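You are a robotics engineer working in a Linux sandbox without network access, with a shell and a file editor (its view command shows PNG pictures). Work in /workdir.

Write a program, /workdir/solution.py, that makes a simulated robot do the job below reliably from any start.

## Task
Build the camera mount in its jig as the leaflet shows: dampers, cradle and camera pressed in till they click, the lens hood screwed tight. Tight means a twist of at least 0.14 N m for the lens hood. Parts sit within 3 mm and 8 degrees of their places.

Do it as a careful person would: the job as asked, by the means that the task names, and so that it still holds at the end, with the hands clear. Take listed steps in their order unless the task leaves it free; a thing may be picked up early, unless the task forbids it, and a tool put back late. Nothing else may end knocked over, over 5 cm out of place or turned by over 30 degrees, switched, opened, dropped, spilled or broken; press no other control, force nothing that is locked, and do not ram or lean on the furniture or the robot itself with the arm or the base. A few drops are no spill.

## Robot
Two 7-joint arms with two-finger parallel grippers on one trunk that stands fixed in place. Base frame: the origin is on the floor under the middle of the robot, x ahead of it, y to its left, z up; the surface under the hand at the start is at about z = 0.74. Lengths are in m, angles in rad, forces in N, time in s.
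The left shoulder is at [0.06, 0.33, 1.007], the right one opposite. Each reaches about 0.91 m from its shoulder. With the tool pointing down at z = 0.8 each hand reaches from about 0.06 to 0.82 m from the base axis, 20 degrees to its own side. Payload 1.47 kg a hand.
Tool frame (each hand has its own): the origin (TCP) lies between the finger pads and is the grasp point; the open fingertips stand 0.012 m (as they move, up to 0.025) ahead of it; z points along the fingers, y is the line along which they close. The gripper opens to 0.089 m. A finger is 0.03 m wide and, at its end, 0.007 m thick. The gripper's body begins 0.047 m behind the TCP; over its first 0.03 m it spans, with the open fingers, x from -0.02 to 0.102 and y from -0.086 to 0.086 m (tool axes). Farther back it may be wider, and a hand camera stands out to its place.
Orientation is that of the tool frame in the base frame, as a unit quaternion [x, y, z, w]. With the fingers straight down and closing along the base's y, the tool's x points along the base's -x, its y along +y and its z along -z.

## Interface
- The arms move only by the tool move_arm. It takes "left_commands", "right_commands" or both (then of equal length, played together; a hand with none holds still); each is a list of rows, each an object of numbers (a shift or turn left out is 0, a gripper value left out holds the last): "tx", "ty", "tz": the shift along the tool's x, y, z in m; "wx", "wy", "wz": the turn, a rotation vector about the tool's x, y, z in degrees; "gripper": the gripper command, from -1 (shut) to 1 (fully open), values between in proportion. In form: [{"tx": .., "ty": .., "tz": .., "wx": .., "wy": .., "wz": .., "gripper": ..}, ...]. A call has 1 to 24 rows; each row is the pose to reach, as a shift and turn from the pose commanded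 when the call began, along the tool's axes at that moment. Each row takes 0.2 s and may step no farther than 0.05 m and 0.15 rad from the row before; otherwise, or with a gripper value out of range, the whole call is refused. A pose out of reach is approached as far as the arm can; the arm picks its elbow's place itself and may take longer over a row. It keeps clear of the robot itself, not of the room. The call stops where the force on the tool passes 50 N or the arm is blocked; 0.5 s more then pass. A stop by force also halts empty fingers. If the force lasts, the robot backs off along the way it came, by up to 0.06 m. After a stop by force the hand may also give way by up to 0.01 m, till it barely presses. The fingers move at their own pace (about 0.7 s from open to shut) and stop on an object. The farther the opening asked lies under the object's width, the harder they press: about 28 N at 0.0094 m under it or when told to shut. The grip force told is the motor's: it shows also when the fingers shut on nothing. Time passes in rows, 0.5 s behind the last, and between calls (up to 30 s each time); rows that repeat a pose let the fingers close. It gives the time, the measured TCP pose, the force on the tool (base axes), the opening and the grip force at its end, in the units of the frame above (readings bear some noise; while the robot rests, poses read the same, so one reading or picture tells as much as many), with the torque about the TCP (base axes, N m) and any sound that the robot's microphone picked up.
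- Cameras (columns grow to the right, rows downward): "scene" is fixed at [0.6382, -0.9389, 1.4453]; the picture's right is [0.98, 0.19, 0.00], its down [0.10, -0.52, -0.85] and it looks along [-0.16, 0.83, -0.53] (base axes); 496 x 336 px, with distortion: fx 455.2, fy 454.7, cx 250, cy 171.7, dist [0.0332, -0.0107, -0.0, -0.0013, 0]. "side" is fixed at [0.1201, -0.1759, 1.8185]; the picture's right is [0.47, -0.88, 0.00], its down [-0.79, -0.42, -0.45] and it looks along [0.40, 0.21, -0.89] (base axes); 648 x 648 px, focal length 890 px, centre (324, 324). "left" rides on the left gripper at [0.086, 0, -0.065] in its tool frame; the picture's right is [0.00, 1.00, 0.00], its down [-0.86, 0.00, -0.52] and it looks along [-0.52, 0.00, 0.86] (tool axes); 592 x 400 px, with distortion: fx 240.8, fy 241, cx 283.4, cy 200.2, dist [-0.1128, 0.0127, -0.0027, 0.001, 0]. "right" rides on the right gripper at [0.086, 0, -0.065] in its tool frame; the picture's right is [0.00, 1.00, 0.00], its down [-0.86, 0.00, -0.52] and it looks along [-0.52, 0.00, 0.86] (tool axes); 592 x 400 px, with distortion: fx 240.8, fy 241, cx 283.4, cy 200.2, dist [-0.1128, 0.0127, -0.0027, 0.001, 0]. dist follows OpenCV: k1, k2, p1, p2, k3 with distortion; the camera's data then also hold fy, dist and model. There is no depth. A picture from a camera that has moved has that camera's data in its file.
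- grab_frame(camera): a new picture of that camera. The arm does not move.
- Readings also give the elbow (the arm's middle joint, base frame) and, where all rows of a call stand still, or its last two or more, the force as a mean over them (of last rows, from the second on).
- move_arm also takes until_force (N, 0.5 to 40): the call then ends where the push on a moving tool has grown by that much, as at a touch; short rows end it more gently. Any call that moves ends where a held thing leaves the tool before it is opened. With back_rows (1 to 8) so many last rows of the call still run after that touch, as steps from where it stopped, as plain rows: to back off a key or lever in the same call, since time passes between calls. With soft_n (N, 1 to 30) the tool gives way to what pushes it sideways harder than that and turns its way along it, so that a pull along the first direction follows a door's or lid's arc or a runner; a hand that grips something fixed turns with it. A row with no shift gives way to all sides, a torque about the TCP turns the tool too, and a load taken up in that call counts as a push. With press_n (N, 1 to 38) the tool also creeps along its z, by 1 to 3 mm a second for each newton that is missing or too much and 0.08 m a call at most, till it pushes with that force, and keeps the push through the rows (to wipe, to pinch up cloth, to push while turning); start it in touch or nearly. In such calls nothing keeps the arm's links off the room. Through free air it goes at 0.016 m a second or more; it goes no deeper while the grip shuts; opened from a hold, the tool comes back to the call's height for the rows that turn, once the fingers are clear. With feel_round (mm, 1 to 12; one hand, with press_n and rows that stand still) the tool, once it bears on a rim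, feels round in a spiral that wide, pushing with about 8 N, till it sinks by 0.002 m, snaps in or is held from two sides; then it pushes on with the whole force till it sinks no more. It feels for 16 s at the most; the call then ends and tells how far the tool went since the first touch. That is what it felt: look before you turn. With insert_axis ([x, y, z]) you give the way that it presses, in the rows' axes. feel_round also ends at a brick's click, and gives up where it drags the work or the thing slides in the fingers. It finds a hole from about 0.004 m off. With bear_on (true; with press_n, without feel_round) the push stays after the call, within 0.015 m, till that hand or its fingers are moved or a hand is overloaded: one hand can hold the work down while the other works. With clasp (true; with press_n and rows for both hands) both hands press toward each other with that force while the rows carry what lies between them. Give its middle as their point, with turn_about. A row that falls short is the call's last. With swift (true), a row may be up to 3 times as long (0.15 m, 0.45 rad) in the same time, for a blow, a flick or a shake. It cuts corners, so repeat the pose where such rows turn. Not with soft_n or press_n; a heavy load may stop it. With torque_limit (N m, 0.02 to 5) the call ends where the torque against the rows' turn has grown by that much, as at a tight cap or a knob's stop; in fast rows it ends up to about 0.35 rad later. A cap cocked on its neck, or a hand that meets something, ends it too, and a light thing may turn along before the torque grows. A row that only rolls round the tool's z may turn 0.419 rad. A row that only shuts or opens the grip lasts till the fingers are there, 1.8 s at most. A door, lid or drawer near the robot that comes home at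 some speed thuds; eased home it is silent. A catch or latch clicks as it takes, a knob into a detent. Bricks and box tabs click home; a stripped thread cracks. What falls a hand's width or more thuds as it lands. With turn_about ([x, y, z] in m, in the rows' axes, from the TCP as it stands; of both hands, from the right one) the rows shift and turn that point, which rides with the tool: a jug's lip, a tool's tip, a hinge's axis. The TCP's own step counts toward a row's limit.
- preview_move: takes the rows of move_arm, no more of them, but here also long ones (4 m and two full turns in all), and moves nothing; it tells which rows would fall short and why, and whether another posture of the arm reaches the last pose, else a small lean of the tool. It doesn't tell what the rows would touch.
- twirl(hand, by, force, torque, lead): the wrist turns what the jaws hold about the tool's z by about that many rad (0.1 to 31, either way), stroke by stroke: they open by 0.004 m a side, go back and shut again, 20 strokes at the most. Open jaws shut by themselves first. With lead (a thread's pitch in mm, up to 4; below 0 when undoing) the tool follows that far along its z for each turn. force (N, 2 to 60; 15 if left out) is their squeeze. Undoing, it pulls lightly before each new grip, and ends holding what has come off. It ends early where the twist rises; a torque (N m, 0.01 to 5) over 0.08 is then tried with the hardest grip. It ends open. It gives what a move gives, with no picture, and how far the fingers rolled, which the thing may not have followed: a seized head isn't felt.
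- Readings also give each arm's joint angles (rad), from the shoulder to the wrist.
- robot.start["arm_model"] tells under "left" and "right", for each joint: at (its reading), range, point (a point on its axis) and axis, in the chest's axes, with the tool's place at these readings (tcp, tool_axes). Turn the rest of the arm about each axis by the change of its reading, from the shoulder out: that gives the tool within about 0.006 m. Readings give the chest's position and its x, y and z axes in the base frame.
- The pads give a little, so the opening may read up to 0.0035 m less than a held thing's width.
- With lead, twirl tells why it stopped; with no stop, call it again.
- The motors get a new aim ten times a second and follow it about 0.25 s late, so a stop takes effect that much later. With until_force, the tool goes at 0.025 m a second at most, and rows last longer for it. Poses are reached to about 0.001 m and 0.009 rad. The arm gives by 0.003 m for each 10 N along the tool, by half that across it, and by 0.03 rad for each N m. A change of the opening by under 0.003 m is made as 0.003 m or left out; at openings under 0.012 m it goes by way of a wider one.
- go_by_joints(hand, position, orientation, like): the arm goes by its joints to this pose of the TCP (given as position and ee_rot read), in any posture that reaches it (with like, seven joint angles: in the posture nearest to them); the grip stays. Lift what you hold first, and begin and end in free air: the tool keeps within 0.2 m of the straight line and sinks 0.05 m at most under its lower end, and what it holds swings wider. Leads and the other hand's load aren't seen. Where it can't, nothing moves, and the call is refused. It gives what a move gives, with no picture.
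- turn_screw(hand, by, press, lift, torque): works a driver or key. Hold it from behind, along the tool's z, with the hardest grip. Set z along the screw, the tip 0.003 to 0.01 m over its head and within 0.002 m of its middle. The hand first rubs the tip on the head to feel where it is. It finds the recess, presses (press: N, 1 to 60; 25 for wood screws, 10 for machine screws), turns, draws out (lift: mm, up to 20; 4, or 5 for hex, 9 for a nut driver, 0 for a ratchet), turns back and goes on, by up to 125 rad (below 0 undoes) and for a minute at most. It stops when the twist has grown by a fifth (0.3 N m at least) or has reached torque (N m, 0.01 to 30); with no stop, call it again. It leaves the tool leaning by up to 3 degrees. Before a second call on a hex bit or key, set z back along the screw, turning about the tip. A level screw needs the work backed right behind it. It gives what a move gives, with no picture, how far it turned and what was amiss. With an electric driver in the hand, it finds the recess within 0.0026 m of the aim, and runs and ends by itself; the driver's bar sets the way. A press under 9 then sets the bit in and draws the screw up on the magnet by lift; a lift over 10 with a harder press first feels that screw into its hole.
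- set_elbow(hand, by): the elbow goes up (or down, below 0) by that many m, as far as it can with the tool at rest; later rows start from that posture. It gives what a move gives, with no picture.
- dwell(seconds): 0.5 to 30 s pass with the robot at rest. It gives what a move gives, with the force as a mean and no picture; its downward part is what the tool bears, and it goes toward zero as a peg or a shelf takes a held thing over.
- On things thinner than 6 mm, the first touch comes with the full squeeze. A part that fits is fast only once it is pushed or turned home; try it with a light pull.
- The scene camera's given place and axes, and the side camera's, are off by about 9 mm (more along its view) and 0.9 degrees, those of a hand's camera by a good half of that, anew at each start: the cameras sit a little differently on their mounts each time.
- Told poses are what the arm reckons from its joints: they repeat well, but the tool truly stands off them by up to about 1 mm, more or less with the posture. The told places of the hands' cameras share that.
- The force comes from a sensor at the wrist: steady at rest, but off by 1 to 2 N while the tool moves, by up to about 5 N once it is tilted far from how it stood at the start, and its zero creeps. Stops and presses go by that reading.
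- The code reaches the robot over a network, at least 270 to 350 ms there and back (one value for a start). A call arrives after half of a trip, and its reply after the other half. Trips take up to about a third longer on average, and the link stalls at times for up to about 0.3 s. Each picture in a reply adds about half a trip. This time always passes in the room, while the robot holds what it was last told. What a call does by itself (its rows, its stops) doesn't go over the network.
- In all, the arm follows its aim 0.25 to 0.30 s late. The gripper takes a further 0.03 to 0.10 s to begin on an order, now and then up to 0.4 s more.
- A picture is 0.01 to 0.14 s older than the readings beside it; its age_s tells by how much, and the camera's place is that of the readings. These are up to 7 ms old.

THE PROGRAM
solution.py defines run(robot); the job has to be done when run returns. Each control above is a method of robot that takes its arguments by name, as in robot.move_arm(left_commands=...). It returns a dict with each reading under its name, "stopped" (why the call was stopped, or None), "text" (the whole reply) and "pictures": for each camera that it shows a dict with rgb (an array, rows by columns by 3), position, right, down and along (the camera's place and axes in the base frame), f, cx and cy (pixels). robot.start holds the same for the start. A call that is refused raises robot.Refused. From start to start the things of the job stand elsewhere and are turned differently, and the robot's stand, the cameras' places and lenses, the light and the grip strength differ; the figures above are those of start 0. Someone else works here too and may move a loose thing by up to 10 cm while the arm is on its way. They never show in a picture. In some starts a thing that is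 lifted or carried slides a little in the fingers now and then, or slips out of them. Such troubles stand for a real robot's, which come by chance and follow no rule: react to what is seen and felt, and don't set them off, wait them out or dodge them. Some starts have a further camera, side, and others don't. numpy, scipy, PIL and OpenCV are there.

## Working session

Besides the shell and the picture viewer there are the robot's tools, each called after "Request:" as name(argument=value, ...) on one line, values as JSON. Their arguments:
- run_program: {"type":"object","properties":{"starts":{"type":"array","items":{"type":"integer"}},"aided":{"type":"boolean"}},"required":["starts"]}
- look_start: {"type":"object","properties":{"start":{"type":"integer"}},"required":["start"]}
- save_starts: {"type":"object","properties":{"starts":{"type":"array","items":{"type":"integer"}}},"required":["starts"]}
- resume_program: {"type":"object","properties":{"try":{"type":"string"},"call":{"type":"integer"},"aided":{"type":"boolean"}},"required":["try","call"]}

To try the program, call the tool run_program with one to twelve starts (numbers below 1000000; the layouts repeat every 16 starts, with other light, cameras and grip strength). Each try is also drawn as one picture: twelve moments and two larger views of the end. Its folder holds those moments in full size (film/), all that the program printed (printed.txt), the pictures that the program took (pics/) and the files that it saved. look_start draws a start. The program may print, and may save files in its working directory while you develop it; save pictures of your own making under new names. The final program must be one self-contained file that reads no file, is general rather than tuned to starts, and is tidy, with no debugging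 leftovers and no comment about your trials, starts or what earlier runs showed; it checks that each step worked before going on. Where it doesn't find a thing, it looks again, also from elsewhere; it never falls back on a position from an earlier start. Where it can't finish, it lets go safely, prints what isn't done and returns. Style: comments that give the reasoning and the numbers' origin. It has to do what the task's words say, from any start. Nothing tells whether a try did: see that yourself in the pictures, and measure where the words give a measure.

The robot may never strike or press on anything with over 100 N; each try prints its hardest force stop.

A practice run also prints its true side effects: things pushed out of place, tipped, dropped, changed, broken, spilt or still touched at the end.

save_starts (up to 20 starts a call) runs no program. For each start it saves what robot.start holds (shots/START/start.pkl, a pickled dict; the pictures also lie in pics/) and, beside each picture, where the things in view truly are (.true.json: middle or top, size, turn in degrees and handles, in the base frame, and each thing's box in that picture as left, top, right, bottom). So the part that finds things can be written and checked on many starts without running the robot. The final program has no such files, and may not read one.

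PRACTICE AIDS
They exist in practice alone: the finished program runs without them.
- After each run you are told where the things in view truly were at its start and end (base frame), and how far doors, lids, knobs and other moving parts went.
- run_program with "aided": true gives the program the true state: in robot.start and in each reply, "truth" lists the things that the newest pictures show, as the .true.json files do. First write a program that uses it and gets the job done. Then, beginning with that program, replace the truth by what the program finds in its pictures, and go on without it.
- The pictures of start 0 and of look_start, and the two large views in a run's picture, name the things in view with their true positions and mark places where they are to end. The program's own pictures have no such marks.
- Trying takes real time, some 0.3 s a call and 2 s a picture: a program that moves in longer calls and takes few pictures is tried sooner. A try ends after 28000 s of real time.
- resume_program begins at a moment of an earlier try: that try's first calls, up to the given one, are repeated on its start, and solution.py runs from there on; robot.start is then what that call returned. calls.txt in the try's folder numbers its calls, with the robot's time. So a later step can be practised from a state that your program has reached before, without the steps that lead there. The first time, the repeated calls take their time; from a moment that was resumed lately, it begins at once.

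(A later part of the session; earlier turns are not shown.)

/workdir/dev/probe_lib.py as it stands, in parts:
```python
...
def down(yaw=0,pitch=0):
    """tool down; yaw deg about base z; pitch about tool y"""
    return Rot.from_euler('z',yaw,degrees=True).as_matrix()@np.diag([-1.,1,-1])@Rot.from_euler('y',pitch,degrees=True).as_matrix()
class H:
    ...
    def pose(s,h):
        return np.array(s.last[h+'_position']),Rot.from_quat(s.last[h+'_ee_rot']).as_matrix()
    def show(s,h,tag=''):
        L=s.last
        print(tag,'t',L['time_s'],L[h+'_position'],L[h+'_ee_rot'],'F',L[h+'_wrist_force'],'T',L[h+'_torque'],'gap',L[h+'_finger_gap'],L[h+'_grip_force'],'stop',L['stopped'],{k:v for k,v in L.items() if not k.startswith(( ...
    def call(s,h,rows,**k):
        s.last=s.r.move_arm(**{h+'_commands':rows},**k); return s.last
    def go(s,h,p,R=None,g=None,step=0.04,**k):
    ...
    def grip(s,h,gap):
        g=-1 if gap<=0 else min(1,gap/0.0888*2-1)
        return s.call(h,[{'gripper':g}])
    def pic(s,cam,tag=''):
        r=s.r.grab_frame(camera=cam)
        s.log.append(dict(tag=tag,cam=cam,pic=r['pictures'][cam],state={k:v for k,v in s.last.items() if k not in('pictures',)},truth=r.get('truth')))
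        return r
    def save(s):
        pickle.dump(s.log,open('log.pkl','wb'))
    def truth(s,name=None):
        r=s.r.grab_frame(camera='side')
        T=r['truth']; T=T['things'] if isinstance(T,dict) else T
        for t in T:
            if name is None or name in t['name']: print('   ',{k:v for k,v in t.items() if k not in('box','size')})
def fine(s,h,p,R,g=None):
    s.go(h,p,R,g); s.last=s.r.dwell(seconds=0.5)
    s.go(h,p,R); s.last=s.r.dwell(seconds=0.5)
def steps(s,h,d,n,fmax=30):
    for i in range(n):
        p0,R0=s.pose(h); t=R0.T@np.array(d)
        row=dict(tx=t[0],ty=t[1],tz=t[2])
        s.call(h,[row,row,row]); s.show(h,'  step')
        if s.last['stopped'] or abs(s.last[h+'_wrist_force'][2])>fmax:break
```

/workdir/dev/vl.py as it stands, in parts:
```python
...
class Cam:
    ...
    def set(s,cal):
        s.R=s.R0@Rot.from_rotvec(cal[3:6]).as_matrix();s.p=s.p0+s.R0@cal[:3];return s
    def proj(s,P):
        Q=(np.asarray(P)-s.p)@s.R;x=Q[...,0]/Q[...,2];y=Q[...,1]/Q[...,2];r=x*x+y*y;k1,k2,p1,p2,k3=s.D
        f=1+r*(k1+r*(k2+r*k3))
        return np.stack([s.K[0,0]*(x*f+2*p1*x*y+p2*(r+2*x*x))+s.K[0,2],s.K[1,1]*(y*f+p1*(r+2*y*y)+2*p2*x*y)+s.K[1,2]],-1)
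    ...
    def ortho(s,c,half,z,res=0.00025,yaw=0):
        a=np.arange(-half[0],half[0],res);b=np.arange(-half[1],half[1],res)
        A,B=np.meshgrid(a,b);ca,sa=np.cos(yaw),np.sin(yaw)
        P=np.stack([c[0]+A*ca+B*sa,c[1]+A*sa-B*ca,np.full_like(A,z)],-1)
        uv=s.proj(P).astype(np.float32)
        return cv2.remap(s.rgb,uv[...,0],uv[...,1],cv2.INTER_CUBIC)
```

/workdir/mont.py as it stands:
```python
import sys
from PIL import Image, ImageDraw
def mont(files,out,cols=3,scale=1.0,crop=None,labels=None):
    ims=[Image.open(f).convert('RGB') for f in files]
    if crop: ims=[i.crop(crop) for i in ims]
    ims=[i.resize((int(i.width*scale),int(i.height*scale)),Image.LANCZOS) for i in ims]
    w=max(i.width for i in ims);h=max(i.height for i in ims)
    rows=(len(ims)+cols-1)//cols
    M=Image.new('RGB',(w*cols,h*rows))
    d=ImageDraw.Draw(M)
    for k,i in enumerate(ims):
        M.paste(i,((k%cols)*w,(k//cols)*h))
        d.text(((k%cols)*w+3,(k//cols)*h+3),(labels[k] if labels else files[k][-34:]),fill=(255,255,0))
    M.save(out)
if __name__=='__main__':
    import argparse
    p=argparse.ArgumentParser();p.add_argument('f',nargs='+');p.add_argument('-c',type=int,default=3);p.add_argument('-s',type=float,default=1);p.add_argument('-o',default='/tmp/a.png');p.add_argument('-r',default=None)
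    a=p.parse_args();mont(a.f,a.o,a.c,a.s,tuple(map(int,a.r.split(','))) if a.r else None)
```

View /tmp/a.png

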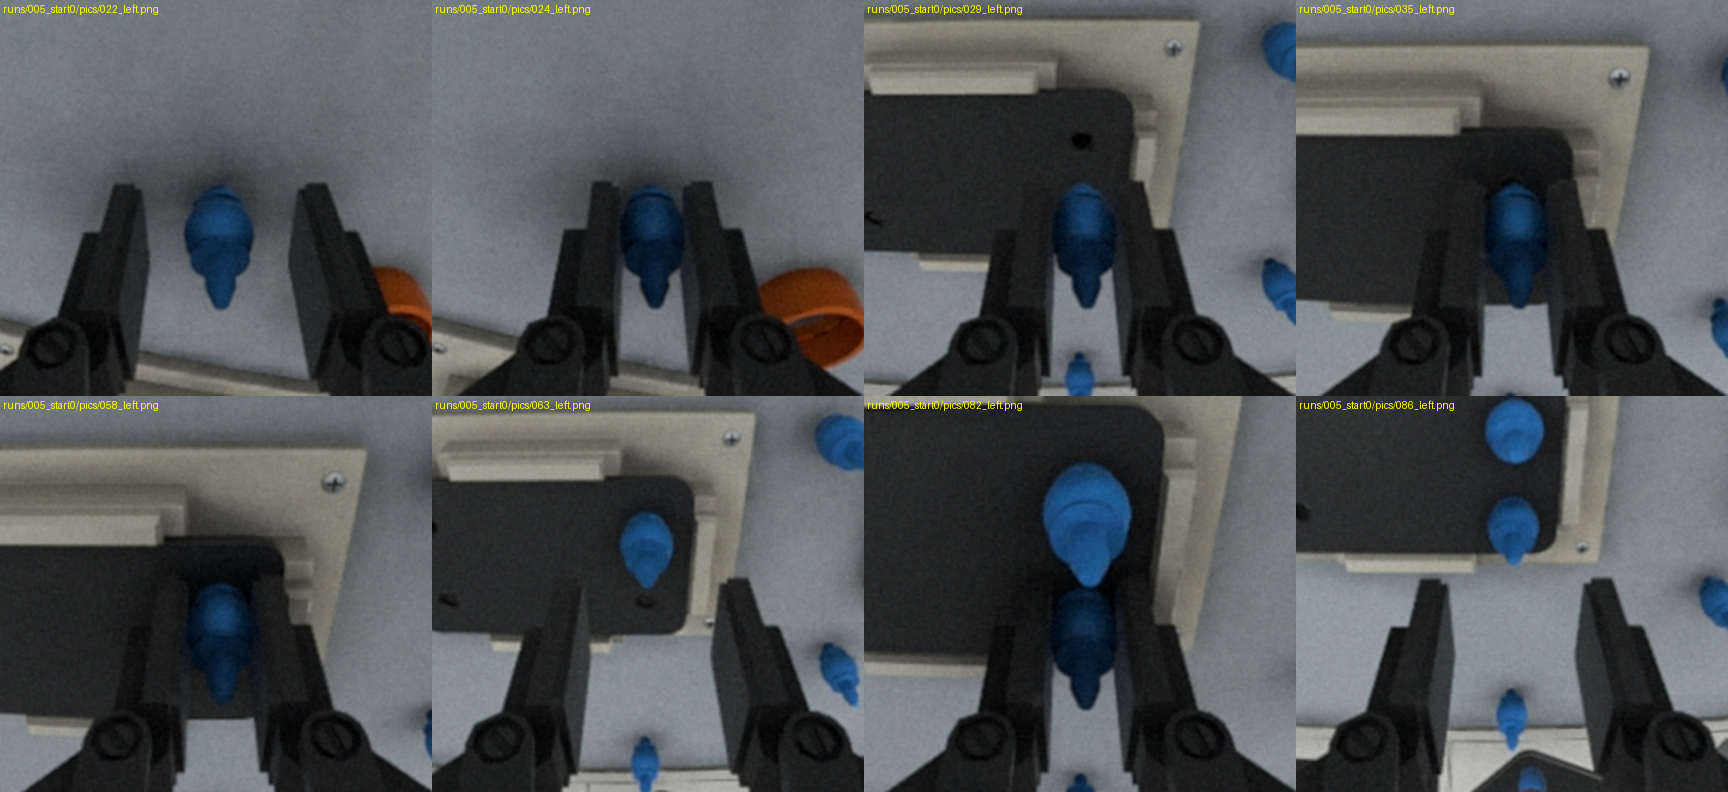

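```bash
cd /workdir; cat >> dev/vl.py <<'E'
from scipy.ndimage import map_coordinates, gaussian_filter1d
def rrect(a,b,r,step=0.002):
    P=[];N=[]
    for sx,sy in((1,1),(-1,1),(-1,-1),(1,-1)):
        for x in np.arange(step/2,a-r,step):P.append((sx*x,sy*b));N.append((0,sy))
        for y in np.arange(step/2,b-r,step):P.append((sx*a,sy*y));N.append((sx,0))
        n=max(2,int(r*1.57/step))
        for t in (np.arange(n)+.5)/n*np.pi/2:P.append((sx*(a-r+r*np.cos(t)),sy*(b-r+r*np.sin(t))));N.append((sx*np.cos(t),sy*np.sin(t)))
    return np.array(P),np.array(N)
def edges(img,uv,n,rng):
    t=np.arange(-rng-2,rng+2.01,0.25)
    S=uv[:,None]+t[None,:,None]*n[:,None]
    v=map_coordinates(img,[S[...,1],S[...,0]],order=1,mode='nearest')
    g=gaussian_filter1d(v,3,axis=1,order=1)*4
    g[:,:8]=0;g[:,-8:]=0
    k=g.argmax(1).clip(1,len(t)-2);i=np.arange(len(k))
    a,b,c=g[i,k-1],g[i,k],g[i,k+1]
    return t[k]+0.25*np.clip((a-c)/(2*(a-2*b+c)-1e-9),-1,1),b
def plate_pts(cam,x,rr=0.009):
    P,N=rrect(0.061,0.039,rr)
    keep=~(((abs(P[:,0])<0.036)&(abs(P[:,1])>0.03))|((abs(P[:,1])<0.028)&(abs(P[:,0])>0.05)))
    P,N=P[keep],N[keep]
    R=Rot.from_euler('z',x[3]).as_matrix()
    P=np.c_[P,np.zeros(len(P))]@R.T+x[:3];N=np.c_[N,np.zeros(len(N))]@R.T
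    face=((cam.p-P)*N).sum(1)>0
    P[face,2]-=0.004
    return P,N
def calib(cams,x0,fixed=False,rr=0.009,verbose=True):
    z=np.r_[np.zeros(6),x0,0]
    for rng in (14,6,3,2):
        obs=[]
        for c in cams:
            c.set(z[:6]);P,N=plate_pts(c,z[6:10],rr);uv=c.proj(P);T=np.cross(N,[0,0,1])
            tt=c.proj(P+1e-4*T)-uv;n=np.c_[tt[:,1],-tt[:,0]];n/=np.linalg.norm(n,axis=1)[:,None]
            n*=np.sign(((c.proj(P+1e-4*N)-uv)*n).sum(1))[:,None]
            d,g=edges(c.rgb.astype(float).mean(2),uv,n,rng)
            ok=(g>5)&(uv[:,0]>5)&(uv[:,0]<586)&(uv[:,1]>5)&(uv[:,1]<394)
            R=Rot.from_euler('z',z[9]).as_matrix()
            obs.append((c,((P-z[6:9])@R)[ok],(uv+d[:,None]*n)[ok],n[ok]))
        def res(z,split=False):
            R=Rot.from_euler('z',z[9]).as_matrix()
            r=[((c.set(z[:6]).proj(P@R.T+z[6:9])-q)*n).sum(1)+z[10] for c,P,q,n in obs]
            if split:return r
            return np.concatenate(r+[z[:3]/0.004*0.3,z[3:6]/0.007*0.3]+([(z[6:10]-x0)*1e5] if fixed else []))
        z=least_squares(res,z,loss='soft_l1',f_scale=0.3,x_scale=[1e-3]*10+[1]).x
    if verbose:print('cal mm',np.round(z[:3]*1e3,2),'deg',np.round(np.degrees(z[3:6]),2),'plate',np.round(z[6:9],4),np.degrees(z[9]).round(2),'bias',z[10].round(2),[np.median(abs(r)).round(2) for r in res(z,True)])
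    for c in cams:c.set(z[:6])
    return z
E
python3 - <<'E'
import sys;sys.path.insert(0,'dev')
from vl import *
L=pickle.load(open('runs/004_start0/log.pkl','rb'))
cams=[Cam(l['pic']) for l in L]
x0=np.array([0.58,0.09,0.766,-np.pi/2])
for rr in (0.008,0.009,0.01,0.011): z=calib(cams[:6],x0,rr=rr)
z=calib(cams[:6],x0,True)
zr=calib([cams[i] for i in (10,13,15)],x0,True)
for c in cams[:10]:c.set(z[:6])
for c in cams[10:]:c.set(zr[:6])
def grid(im,res):
    im=(255*(im/255)**0.7).astype(np.uint8).copy();h,w=im.shape[:2]
    for k in range(-8,9):
        d=int(round(k*0.01/res))
        cv2.line(im,(w//2+d,0),(w//2+d,h),(255,255,0) if k else (0,255,0),1) if 1 else 0
        cv2.line(im,(0,h//2+d),(w,h//2+d),(255,255,0) if k else (0,255,0),1)
    return im
res=0.0002
def g2(im):
    a=(255*(im/255)**0.7).astype(np.uint8);return (0.75*a+0.25*grid(im,res)).astype(np.uint8)
ims=[g2(cams[i].ortho((0.561,-0.197),(0.06,0.04),zz,res,np.radians(-65))) for i,zz in ((12,0.743),(12,0.753),(13,0.743),(13,0.753))]
ims+=[g2(cams[i].ortho((0.672,-0.07),(0.06,0.04),zz,res,np.radians(32))) for i,zz in ((13,0.774),(13,0.792),(15,0.774),(15,0.792))]
ims+=[g2(cams[2].ortho((0.58,0.13),(0.06,0.04),0.766,res,np.radians(-90)))]
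M=np.vstack([np.hstack(ims[k:k+3]) for k in (0,3,6)])
cv2.imwrite('/tmp/a.png',M[...,::-1])
E
```

```text
cal mm [-3.01  0.97  0.22] deg [-0.17 -0.43  0.29] plate [0.5799 0.0896 0.7656] -90.07 bias -0.11 [np.float64(0.25), np.float64(0.31), np.float64(0.19), np.float64(0.24), np.float64(0.29), np.float64(0.24)]
cal mm [-3.04  1.13  0.73] deg [-0.19 -0.42  0.28] plate [0.5799 0.0896 0.7659] -90.05 bias -0.26 [np.float64(0.17), np.float64(0.31), np.float64(0.12), np.float64(0.15), np.float64(0.13), np.float64(0.18)]
cal mm [-3.01  1.27  1.2 ] deg [-0.21 -0.43  0.26] plate [0.5799 0.0896 0.7663] -90.01 bias -0.4 [np.float64(0.19), np.float64(0.35), np.float64(0.14), np.float64(0.18), np.float64(0.14), np.float64(0.19)]
cal mm [-2.98  1.44  1.71] deg [-0.21 -0.44  0.25] plate [0.5799 0.0895 0.7666] -89.99 bias -0.54 [np.float64(0.31), np.float64(0.39), np.float64(0.21), np.float64(0.25), np.float64(0.2), np.float64(0.32)]
cal mm [-3.16  1.38  0.68] deg [-0.15 -0.3   0.26] plate [0.58  0.09  0.766] -90.0 bias -0.27 [np.float64(0.17), np.float64(0.31), np.float64(0.14), np.float64(0.24), np.float64(0.39), np.float64(0.12)]
cal mm [-2.52  3.31  4.43] deg [0.69 0.27 0.54] plate [0.58  0.09  0.766] -90.0 bias -0.41 [np.float64(0.15), np.float64(0.18), np.float64(0.33)]
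```

View /tmp/a.png

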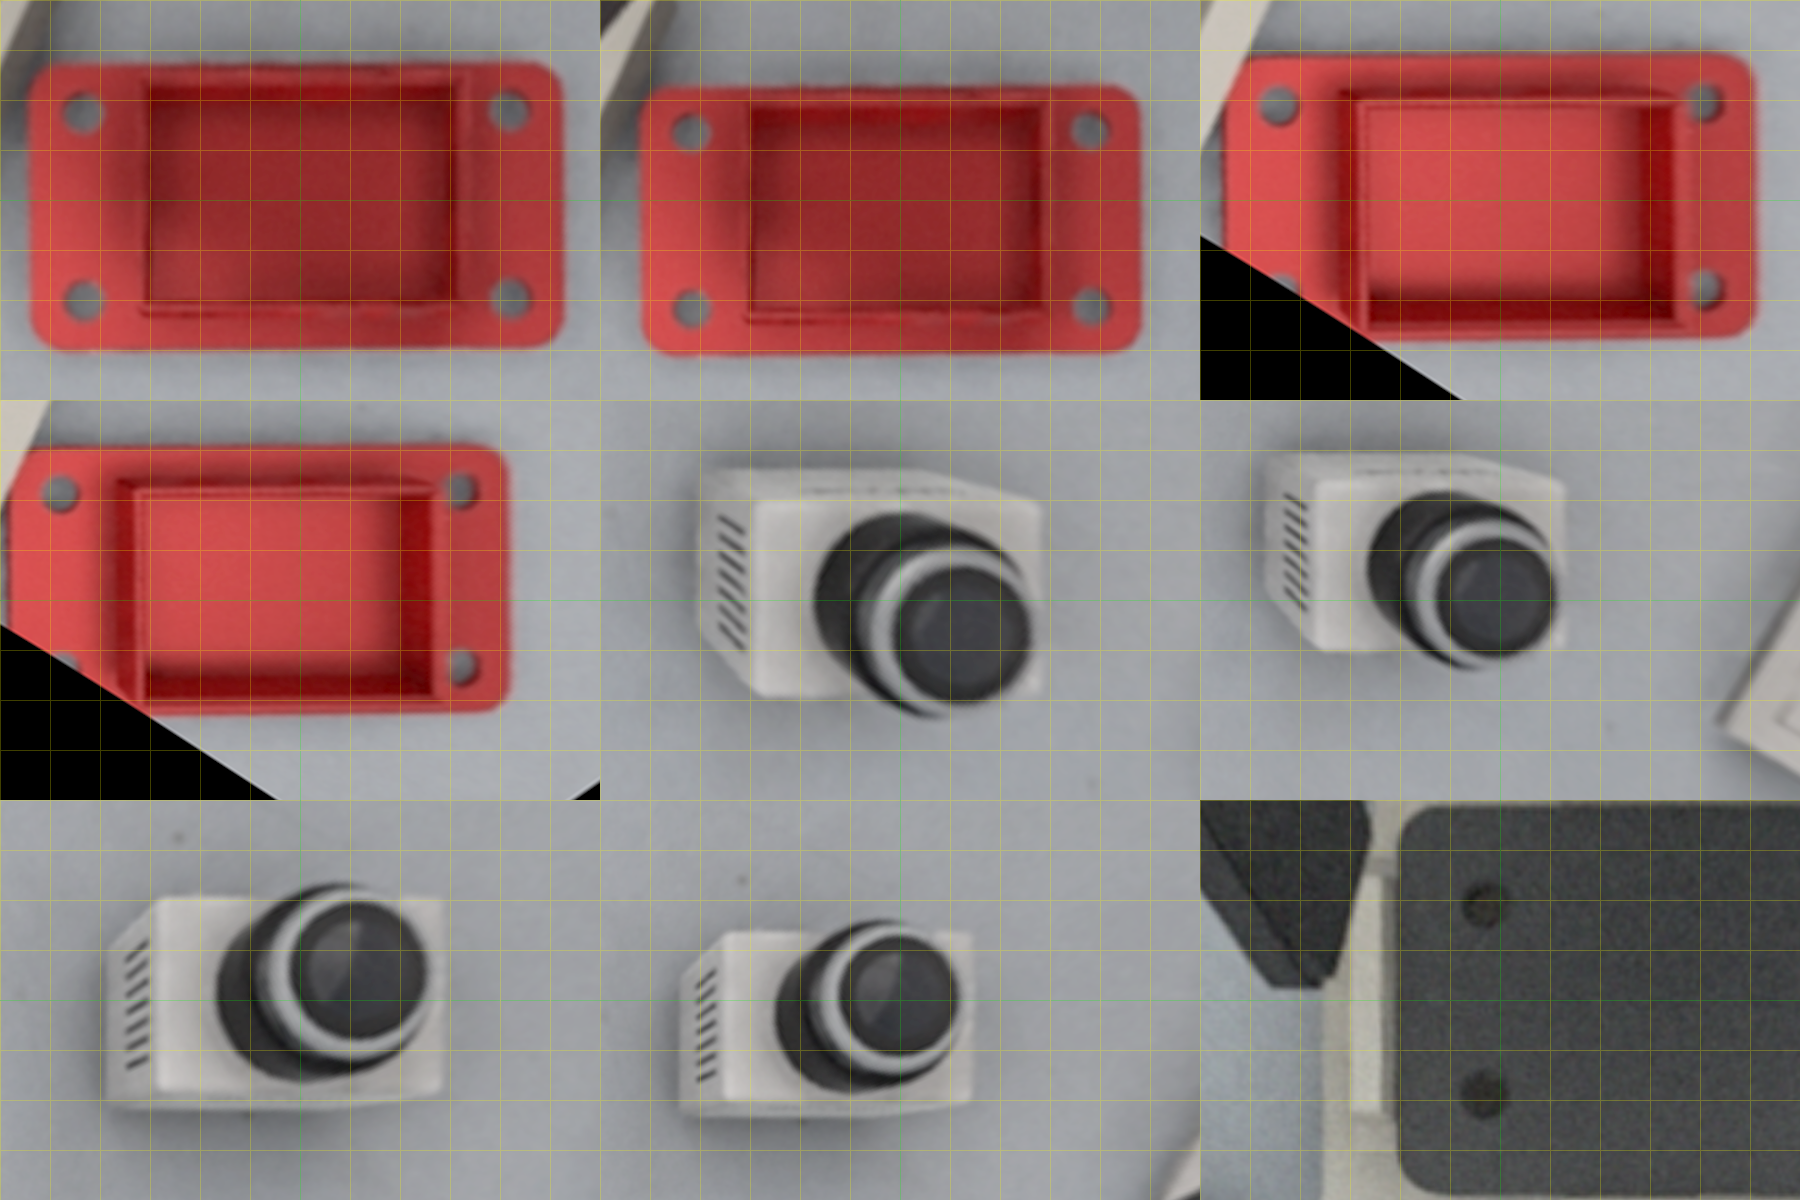

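```bash
cd /workdir; python3 - <<'E'
s=open('dev/probe_lib.py').read()
s=s.replace("'stop',L['stopped'],","'stop',(L['stopped'] or '')[18:90],").replace("'pictures','truth'))})","'pictures','truth','stops so'))},L.get(h+'_mean force'))")
s=s.replace("""r=s.r.grab_frame(camera='side')
        T=r['truth']; T=T['things'] if isinstance(T,dict) else T""","""T=s.r.grab_frame(camera='scene')['truth']""")
open('dev/probe_lib.py','w').write(s)
E
cat dev/probe_lib.py > solution.py; cat >> solution.py <<'E'
def run(robot):
    s=H(robot); h='left'
    s.grip(h,0.04)
    for k,(d,hole,f) in enumerate([((0.431,0.067),(0.561,0.133),22),((0.529,0.206),(0.599,0.133),18),((0.655,0.236),(0.561,0.047),26),((0.742,0.134),(0.599,0.047),22)]):
        R=down(0)
        s.go(h,[*d,0.84],R); fine(s,h,[*d,0.776],R); s.grip(h,0); s.show(h,'grip')
        s.go(h,[*d,0.85]); s.go(h,[*hole,0.85],R); fine(s,h,[*hole,0.804],R)
        if k%2: r=s.call(h,[{},{},{}],press_n=f,feel_round=4)
        else: r=s.call(h,[{}]*20,press_n=f)
        s.show(h,'press %d'%f)
        s.grip(h,0.04); s.show(h,'open'); s.go(h,[*hole,0.85])
    s.truth('damper'); s.go(h,[0.58,0.09,0.87]); s.pic(h)
    s.go(h,[0.45,0.45,1.0],down(0))
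    h='right'; R=down(-65+180)
    s.grip(h,0.07)
    s.go(h,[0.5,-0.3,0.95],down(60)); s.go(h,[0.561,-0.197,0.83],R); s.pic(h)
    fine(s,h,[0.561,-0.197,0.7435+0.024],R); s.show(h,'at'); s.pic(h)
    s.grip(h,0); s.show(h,'grip'); s.pic(h)
    s.go(h,[0.561,-0.197,0.86]); s.pic(h); s.truth('cradle'); R=down(90)
    s.go(h,[0.58,0.09,0.86],R); s.pic(h)
    fine(s,h,[0.58,0.09,0.83],R); s.pic(h); s.show(h,'over')
    steps(s,h,[0,0,-0.002],20,36); s.pic(h); s.truth('cradle')
    s.save()
E
```

```text
(no output)
```

Request:
run_program(starts=[0], aided=true)

```text
start 0: the program ran to its end; ended at 174 s after 108 calls; force stops 0; side effects: dm cradle is still touched; picture: runs/006_start0/film.png
truly, at the start (base frame, m): rubber damper middle [0.655, 0.236, 0.76], turned 63.0 degrees; rubber damper middle [0.431, 0.067, 0.76], turned 152.0 degrees; rubber damper middle [0.742, 0.134, 0.76], turned 13.0 degrees; rubber damper middle [0.529, 0.206, 0.76], turned 10.0 degrees; camera cradle middle [0.561, -0.197, 0.747], turned -65.0 degrees; mapping camera middle [0.672, -0.07, 0.766], turned 32.0 degrees; lens hood middle [0.463, 0.139, 0.749], turned -135.0 degrees; damper holder middle [0.565, 0.295, 0.747], turned -90.0 degrees; hanger plate middle [0.58, 0.09, 0.764], turned -90.0 degrees; cradle rest middle [0.55, -0.1, 0.747], turned -90.0 degrees
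truly, at the end (base frame, m): rubber damper middle [0.561, 0.047, 0.778], turned 63.0 degrees; rubber damper middle [0.561, 0.133, 0.778], turned 152.0 degrees; rubber damper middle [0.599, 0.047, 0.778], turned 15.0 degrees; rubber damper middle [0.599, 0.133, 0.778], turned 10.0 degrees; camera cradle middle [0.58, 0.09, 0.792], turned -90.0 degrees; mapping camera middle [0.672, -0.07, 0.766], turned 32.0 degrees; lens hood middle [0.463, 0.139, 0.749], turned -135.0 degrees; hanger plate middle [0.58, 0.09, 0.764], turned -90.0 degrees; cradle rest middle [0.55, -0.1, 0.747], turned -90.0 degrees; damper holder middle [0.565, 0.295, 0.747], turned -90.0 degrees; mount leaflet middle [0.874, 0.148, 0.873], turned -88.0 degrees
p  {} [-0.09, 0.04, -0.68]
  step t 154.6 [0.5796, 0.0894, 0.8143] [-0.706, 0.708, -0.002, 0.0] F [0.1, -0.1, -0.4] T [0.02, 0.01, 0.01] gap 0.0451 26.8 stop  {} [-0.12, -0.03, -0.54]
  step t 156.0 [0.5798, 0.0894, 0.8142] [-0.706, 0.708, -0.002, 0.001] F [0.0, -0.2, 1.6] T [0.04, -0.02, 0.01] gap 0.0451 27.5 stop  {} [-0.22, -0.32, 1.23]
  step t 157.5 [0.5799, 0.0895, 0.8142] [-0.706, 0.708, -0.002, 0.001] F [-1.4, -1.6, 5.1] T [0.03, 0.03, 0.01] gap 0.0451 27.2 stop  {} [-1.44, -1.54, 5.11]
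  step t 158.9 [0.58, 0.0895, 0.8141] [-0.706, 0.708, -0.002, 0.001] F [-2.9, -2.9, 8.1] T [0.0, 0.06, 0.02] gap 0.0451 27.8 stop  {} [-2.88, -2.9, 8.11]
  step t 160.3 [0.5801, 0.0895, 0.8141] [-0.707, 0.707, -0.002, 0.001] F [-4.2, -4.2, 11.1] T [-0.03, 0.11, 0.05] gap 0.0451 27.8 stop  {} [-4.25, -4.14, 11.1]
  step t 161.8 [0.5801, 0.0895, 0.8141] [-0.707, 0.707, -0.003, 0.001] F [-5.7, -5.4, 14.0] T [-0.08, 0.13, 0.06] gap 0.0451 28.2 stop  {} [-5.64, -5.39, 13.97]
  step t 163.2 [0.5801, 0.0895, 0.814] [-0.707, 0.707, -0.002, 0.001] F [-4.8, -5.2, 16.1] T [-0.14, 0.2, 0.07] gap 0.0451 27.7 stop  {} [-4.88, -5.3, 16.14]
  step t 164.7 [0.5804, 0.0896, 0.8141] [-0.707, 0.707, -0.003, 0.001] F [-8.2, -7.5, 19.7] T [-0.18, 0.19, 0.08] gap 0.0451 27.4 stop  {} [-8.12, -7.71, 19.81]
  step t 166.1 [0.5804, 0.0896, 0.814] [-0.707, 0.707, -0.004, 0.001] F [-7.7, -7.8, 22.1] T [-0.22, 0.23, 0.09] gap 0.0451 27.5 stop  {} [-7.7, -7.81, 22.02]
  step t 167.5 [0.5804, 0.0897, 0.8136] [-0.707, 0.707, -0.003, 0.002] F [-8.9, -8.9, 24.5] T [-0.2, 0.26, 0.1] gap 0.0451 27.9 stop  {} [-9.09, -9.06, 24.45]
  step t 168.9 [0.5799, 0.0898, 0.8117] [0.707, -0.707, 0.002, 0.0] F [-10.6, -9.8, 24.6] T [-0.23, 0.27, 0.08] gap 0.0451 27.8 stop  {'heard': 'snap, snap'} [-10.37, -9.87, 24.5]
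  step t 170.4 [0.58, 0.0898, 0.8115] [0.707, -0.707, 0.001, 0.0] F [-12.0, -11.8, 27.9] T [-0.22, 0.42, 0.11] gap 0.0451 28.3 stop  {} [-11.94, -11.69, 27.77]
  step t 171.8 [0.58, 0.0898, 0.8115] [0.707, -0.707, 0.001, 0.0] F [-12.8, -12.5, 29.6] T [-0.25, 0.45, 0.11] gap 0.0451 28.0 stop  {} [-12.82, -12.55, 29.6]
  step t 173.3 [0.58, 0.0898, 0.8115] [0.707, -0.707, 0.001, 0.0] F [-14.1, -13.9, 32.5] T [-0.27, 0.51, 0.11] gap 0.0451 27.7 stop  {} [-14.22, -13.91, 32.56]
    {'name': 'camera cradle', 'centre': [0.58, 0.09, 0.792], 'yaw': -90.0, 'tilt': 0, 'foot_top_z': [0.785, 0.798]}
    {'name': 'cradle rest', 'centre': [0.55, -0.1, 0.747], 'yaw': -90.0, 'tilt': 0, 'foot_top_z': [0.74, 0.754]}
```

```bash
cd /workdir; grep -E "^(touch|at|grip|over|  step|open|feel|press)" runs/006_start0/printed.txt | head -24| cut -c1-300; python3 mont.py $(ls runs/006_start0/pics/*left.png | tail -1) $(ls runs/006_start0/pics/*right.png | tail -7) -c 4 -s 1.3 -r 120,70,460,370
```

```text
grip t 9.7 [0.431, 0.0664, 0.7761] [0.0, 1.0, 0.0, 0.0] F [0.1, 0.2, -0.2] T [-0.03, 0.01, 0.01] gap 0.0179 28.2 stop  {} [0.11, 0.3, 0.15]
press 22 t 22.2 [0.5621, 0.1328, 0.7927] [-0.001, 1.0, -0.001, -0.001] F [-11.8, 3.1, 22.6] T [0.06, 0.21, -0.01] gap 0.0185 27.9 stop  {'heard': 'snap'} [-9.9, 2.72, 19.06]
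open t 24.5 [0.562, 0.1337, 0.7929] [-0.001, 1.0, 0.001, 0.0] F [0.1, 1.2, 1.1] T [0.03, 0.0, 0.0] gap 0.0403 0.7 stop  {} [-0.02, -0.04, 0.63]
grip t 33.4 [0.5293, 0.2058, 0.7755] [0.004, 1.0, 0.0, 0.0] F [0.1, 0.0, 0.0] T [0.0, 0.01, 0.01] gap 0.0176 28.0 stop  {} [-0.04, 0.06, 0.11]
press 18 t 48.5 [0.5977, 0.1335, 0.7931] [0.003, 1.0, -0.009, 0.014] F [0.2, -0.2, 0.2] T [0.01, -0.05, 0.01] gap 0.0179 27.6 stop left hand): it sank and bears again, or is held from two sides; the comm {'the left tool went since the first touch': [-0.0021, 0.001, -0.0014], 'heard': 'snap'} [-0.98,
open t 49.9 [0.5979, 0.1335, 0.7941] [0.003, 1.0, -0.008, 0.014] F [-0.5, -0.5, 2.4] T [0.02, 0.02, 0.03] gap 0.04 0.1 stop  {} [-0.19, -0.61, 1.12]
grip t 58.6 [0.6556, 0.2359, 0.7752] [0.0, 1.0, 0.0, 0.0] F [-0.2, 0.2, 0.2] T [-0.04, -0.03, 0.0] gap 0.0179 27.8 stop  {} [-0.21, 0.21, 0.08]
press 26 t 71.8 [0.5631, 0.0464, 0.7915] [-0.002, 1.0, -0.001, 0.004] F [-10.3, 6.9, 27.0] T [0.09, 0.12, -0.02] gap 0.0185 27.8 stop  {'heard': 'snap'} [-8.29, 5.4, 21.92]
open t 74.1 [0.5627, 0.0463, 0.7923] [-0.002, 1.0, -0.001, 0.004] F [-1.1, 1.3, 2.3] T [-0.08, -0.05, -0.02] gap 0.04 0.1 stop  {} [-0.65, 1.6, 1.1]
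grip t 83.8 [0.7423, 0.1338, 0.7755] [-0.003, 1.0, -0.002, 0.002] F [-0.4, 0.4, 0.2] T [-0.07, -0.06, 0.01] gap 0.0176 27.3 stop  {} [-0.3, 0.37, 0.26]
press 22 t 110.1 [0.5981, 0.0459, 0.7946] [-0.001, 1.0, -0.002, 0.005] F [1.0, 1.2, 8.1] T [-0.08, -0.04, 0.0] gap 0.0179 27.9 stop  {'the left tool went since the first touch': [-0.0015, -0.0005, -0.0001]} [-0.73, 0.69, 7.78]
open t 111.8 [0.5979, 0.0462, 0.7947] [-0.001, 1.0, -0.002, 0.005] F [0.1, 0.3, 0.0] T [-0.06, 0.01, 0.0] gap 0.04 0.0 stop  {} [-0.1, 0.4, 0.36]
at t 129.9 [0.5607, -0.1976, 0.7678] [0.844, -0.537, 0.001, -0.001] F [0.0, 0.0, 0.1] T [0.01, -0.01, 0.01] gap 0.07 0.0 stop  {} [-0.13, 0.14, 0.09]
grip t 132.3 [0.5608, -0.1975, 0.7679] [0.844, -0.537, 0.001, 0.0] F [-0.1, 0.3, 0.2] T [-0.06, -0.04, 0.01] gap 0.0451 27.8 stop  {} [-0.02, 0.28, 0.13]
over t 144.1 [0.5801, 0.0897, 0.8291] [-0.706, 0.708, -0.002, 0.0] F [0.0, 0.3, -0.6] T [-0.05, -0.02, 0.0] gap 0.0451 28.2 stop  {} [-0.21, 0.26, -0.61]
  step t 146.0 [0.579, 0.0896, 0.8269] [-0.706, 0.708, -0.002, 0.0] F [-0.1, 0.5, -0.7] T [-0.06, -0.02, 0.0] gap 0.0451 27.9 stop  {} [-0.15, 0.32, -0.68]
  step t 147.4 [0.5793, 0.0898, 0.8246] [-0.706, 0.708, -0.002, 0.0] F [-0.2, 0.1, -0.6] T [0.0, -0.03, 0.01] gap 0.0451 27.6 stop  {} [-0.14, 0.07, -0.68]
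  step t 148.9 [0.5793, 0.0896, 0.8232] [-0.706, 0.708, -0.002, 0.0] F [-0.4, -0.1, -0.8] T [0.01, -0.07, 0.01] gap 0.0451 27.6 stop  {} [-0.24, 0.1, -0.73]
  step t 150.3 [0.5792, 0.0893, 0.8209] [-0.706, 0.708, -0.003, -0.001] F [-0.3, -0.1, -0.9] T [-0.02, -0.06, 0.01] gap 0.0451 27.4 stop  {} [-0.3, -0.04, -0.7]
  step t 151.7 [0.5795, 0.0898, 0.8186] [-0.706, 0.708, -0.002, 0.0] F [-0.3, -0.2, -0.8] T [0.02, -0.03, 0.01] gap 0.0451 27.8 stop  {} [-0.12, 0.02, -0.63]
  step t 153.2 [0.5794, 0.0896, 0.8164] [-0.706, 0.708, -0.002, 0.0] F [-0.1, 0.2, -0.8] T [-0.03, -0.02, 0.01] gap 0.0451 26.7 stop  {} [-0.09, 0.04, -0.68]
  step t 154.6 [0.5796, 0.0894, 0.8143] [-0.706, 0.708, -0.002, 0.0] F [0.1, -0.1, -0.4] T [0.02, 0.01, 0.01] gap 0.0451 26.8 stop  {} [-0.12, -0.03, -0.54]
  step t 156.0 [0.5798, 0.0894, 0.8142] [-0.706, 0.708, -0.002, 0.001] F [0.0, -0.2, 1.6] T [0.04, -0.02, 0.01] gap 0.0451 27.5 stop  {} [-0.22, -0.32, 1.23]
  step t 157.5 [0.5799, 0.0895, 0.8142] [-0.706, 0.708, -0.002, 0.001] F [-1.4, -1.6, 5.1] T [0.03, 0.03, 0.01] gap 0.0451 27.2 stop  {} [-1.44, -1.54, 5.11]
```

View /tmp/a.png

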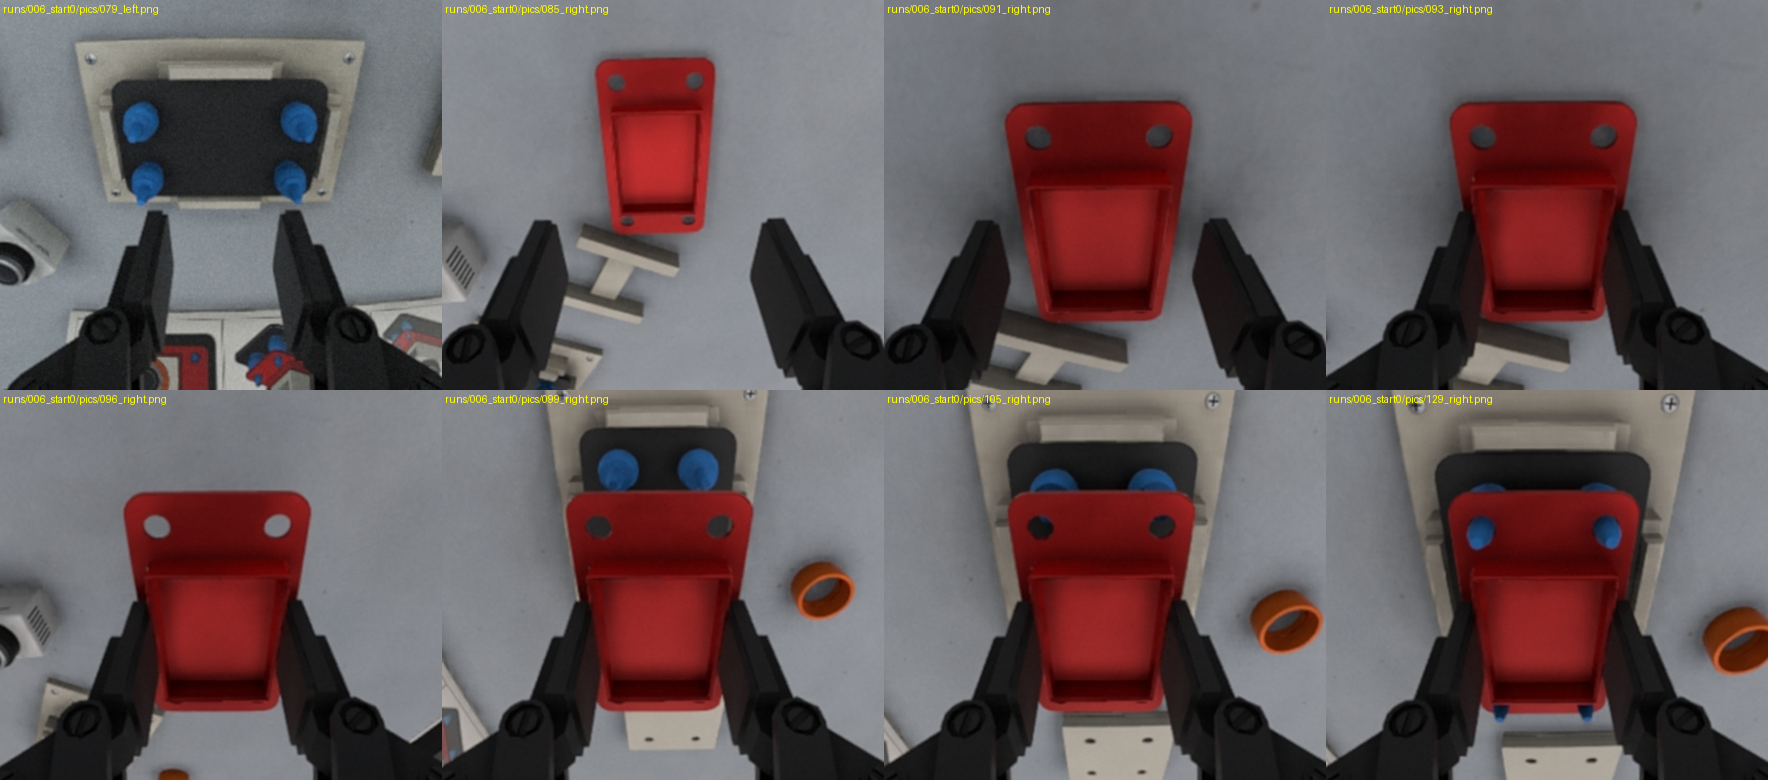

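```bash
cd /workdir; cat dev/probe_lib.py > solution.py; cat >> solution.py <<'E'
def run(robot):
    s=H(robot); h='right'
    p,R=s.pose(h)
    s.call(h,[dict(tz=-0.024)]); s.show(h,'relax'); s.grip(h,0.065); s.go(h,[0.58,0.09,0.88]); s.pic(h); s.truth('cradle')
    R=down(32)
    s.go(h,[0.672,-0.07,0.87],R); s.pic(h)
    fine(s,h,[0.672,-0.07,0.755+0.024],R); s.show(h,'at'); s.pic(h)
    s.grip(h,0); s.show(h,'grip'); s.pic(h)
    s.go(h,[0.672,-0.07,0.88]); s.pic(h); s.truth('mapping'); R=down(90)
    s.go(h,[0.58,0.09,0.88],R); s.pic(h)
    fine(s,h,[0.58,0.09,0.842],R); s.pic(h); s.show(h,'over')
    for i in range(24):
        steps(s,h,[0,0,-0.002],1,36)
        if 'heard' in s.last or s.last[h+'_wrist_force'][2]>33: break
    s.pic(h); s.truth('mapping')
    steps(s,h,[-0.001*0.78,-0.001*0.63,0],4,60)
    steps(s,h,[0,0,0.003],5,60)
    s.grip(h,0.065); s.go(h,[0.58,0.09,0.92]); s.pic(h); s.truth('mapping')
    s.go(h,[0.45,-0.45,1.0],down(60))
    h='left'; R=down(60)
    s.grip(h,0.065)
    s.go(h,[0.463,0.139,0.86],R); s.pic(h)
    fine(s,h,[0.463,0.139,0.744+0.024],R); s.show(h,'at'); s.pic(h)
    s.grip(h,0); s.show(h,'grip'); s.pic(h)
    s.go(h,[0.463,0.139,0.90]); s.pic(h); s.truth('hood')
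    s.go(h,[0.58,0.09,0.90],R); s.pic(h)
    fine(s,h,[0.58,0.09,0.873],R); s.pic(h); s.show(h,'over')
    steps(s,h,[0,0,-0.001],16,5); s.pic(h); s.truth('hood')
    s.save()
E
```

```text
(no output)
```

Request:
resume_program(try="runs/006_start0", call=106, aided=true)

```text
start 0: the program ran to its end; ended at 284 s after 87 calls; force stops 0; side effects: dm hood is still touched; picture: runs/007_start0/film.png
truly, at the start (base frame, m): rubber damper middle [0.655, 0.236, 0.76], turned 63.0 degrees; rubber damper middle [0.431, 0.067, 0.76], turned 152.0 degrees; rubber damper middle [0.742, 0.134, 0.76], turned 13.0 degrees; rubber damper middle [0.529, 0.206, 0.76], turned 10.0 degrees; camera cradle middle [0.561, -0.197, 0.747], turned -65.0 degrees; mapping camera middle [0.672, -0.07, 0.766], turned 32.0 degrees; lens hood middle [0.463, 0.139, 0.749], turned -135.0 degrees; damper holder middle [0.565, 0.295, 0.747], turned -90.0 degrees; hanger plate middle [0.58, 0.09, 0.764], turned -90.0 degrees; cradle rest middle [0.55, -0.1, 0.747], turned -90.0 degrees
truly, at the end (base frame, m): rubber damper middle [0.561, 0.047, 0.778], turned 63.0 degrees; rubber damper middle [0.561, 0.133, 0.778], turned 152.0 degrees; rubber damper middle [0.599, 0.047, 0.778], turned 15.0 degrees; rubber damper middle [0.599, 0.133, 0.778], turned 10.0 degrees; camera cradle middle [0.58, 0.09, 0.792], turned -90.0 degrees; mapping camera middle [0.58, 0.09, 0.814], turned 90.0 degrees; lens hood middle [0.58, 0.09, 0.847], turned -136.0 degrees; hanger plate middle [0.58, 0.09, 0.764], turned -90.0 degrees; cradle rest middle [0.55, -0.1, 0.747], turned -90.0 degrees; damper holder middle [0.565, 0.295, 0.747], turned -90.0 degrees; mount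 leaflet middle [0.874, 0.148, 0.873], turned -88.0 degrees
[0.5785, 0.0902, 0.8278] [-0.706, 0.708, -0.002, 0.009] F [5.1, 4.6, 0.0] T [0.1, -0.22, 0.06] gap 0.04 27.4 stop  {} [5.22, 4.59, -0.09]
    {'name': 'mapping camera', 'centre': [0.58, 0.089, 0.814], 'yaw': 90.0, 'tilt': 0, 'foot_top_z': [0.788, 0.84]}
at t 256.4 [0.4626, 0.1389, 0.7682] [-0.501, 0.866, 0.002, 0.001] F [-0.1, 0.2, 0.5] T [-0.05, -0.03, 0.0] gap 0.0647 0.0 stop  {} [0.0, 0.18, 0.53]
grip t 258.6 [0.4625, 0.1389, 0.7681] [-0.501, 0.866, 0.002, 0.001] F [0.0, 0.2, 0.4] T [-0.05, -0.01, 0.01] gap 0.0403 27.8 stop  {} [-0.01, 0.19, 0.49]
    {'name': 'lens hood', 'centre': [0.464, 0.139, 0.881], 'yaw': -135.0, 'tilt': 0, 'foot_top_z': [0.872, 0.89]}
over t 268.3 [0.5803, 0.0903, 0.8727] [-0.497, 0.868, 0.002, 0.001] F [0.0, 0.3, 0.3] T [-0.06, -0.01, 0.01] gap 0.0403 27.6 stop  {} [-0.13, 0.27, 0.33]
  step t 270.1 [0.5802, 0.0902, 0.8715] [-0.497, 0.868, 0.002, 0.001] F [-0.2, 0.3, 0.3] T [-0.05, -0.05, 0.01] gap 0.0403 28.4 stop  {} [-0.11, 0.27, 0.37]
  step t 271.6 [0.5803, 0.0903, 0.8705] [-0.497, 0.868, 0.002, 0.001] F [-0.1, 0.4, 0.2] T [-0.07, -0.03, 0.01] gap 0.0403 27.8 stop  {} [-0.07, 0.3, 0.32]
  step t 273.0 [0.5804, 0.0904, 0.8694] [-0.497, 0.868, 0.002, 0.001] F [-0.1, 0.4, 0.3] T [-0.06, -0.03, 0.01] gap 0.0403 28.1 stop  {} [-0.16, 0.25, 0.36]
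  step t 274.4 [0.5802, 0.0905, 0.8683] [-0.497, 0.868, 0.002, 0.001] F [-0.1, 0.3, 0.3] T [-0.05, -0.04, 0.0] gap 0.0403 28.2 stop  {} [-0.17, 0.29, 0.39]
  step t 275.9 [0.5801, 0.0902, 0.8673] [-0.497, 0.868, 0.002, 0.001] F [-0.3, 0.1, 0.6] T [-0.07, 0.0, 0.02] gap 0.0403 27.7 stop  {} [-0.21, 0.13, 0.56]
  step t 277.3 [0.5805, 0.0903, 0.8666] [-0.497, 0.868, 0.002, 0.001] F [-0.3, 0.2, 0.3] T [-0.07, -0.04, 0.01] gap 0.0403 27.6 stop  {} [-0.32, 0.14, 0.43]
  step t 278.7 [0.5801, 0.0903, 0.8658] [-0.496, 0.868, 0.002, 0.001] F [-0.5, 0.2, 0.4] T [-0.05, -0.03, 0.01] gap 0.0403 27.8 stop  {} [-0.43, 0.24, 0.41]
  step t 280.2 [0.5802, 0.0903, 0.8657] [-0.497, 0.868, 0.002, 0.001] F [-0.9, 0.5, 2.8] T [-0.04, -0.01, 0.01] gap 0.0403 27.9 stop  {} [-1.04, 0.5, 2.39]
  step t 281.6 [0.5802, 0.0903, 0.8657] [-0.497, 0.868, 0.002, 0.001] F [-1.4, 0.8, 4.7] T [-0.03, 0.02, 0.01] gap 0.0403 28.0 stop  {} [-1.33, 0.73, 4.49]
  step t 283.1 [0.5802, 0.0902, 0.8657] [-0.497, 0.868, 0.002, 0.001] F [-2.3, 1.1, 6.4] T [-0.03, 0.04, 0.01] gap 0.0403 28.0 stop  {} [-2.22, 1.1, 6.32]
    {'name': 'lens hood', 'centre': [0.58, 0.09, 0.847], 'yaw': -136.0, 'tilt': 0, 'foot_top_z': [0.838, 0.856]}
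```

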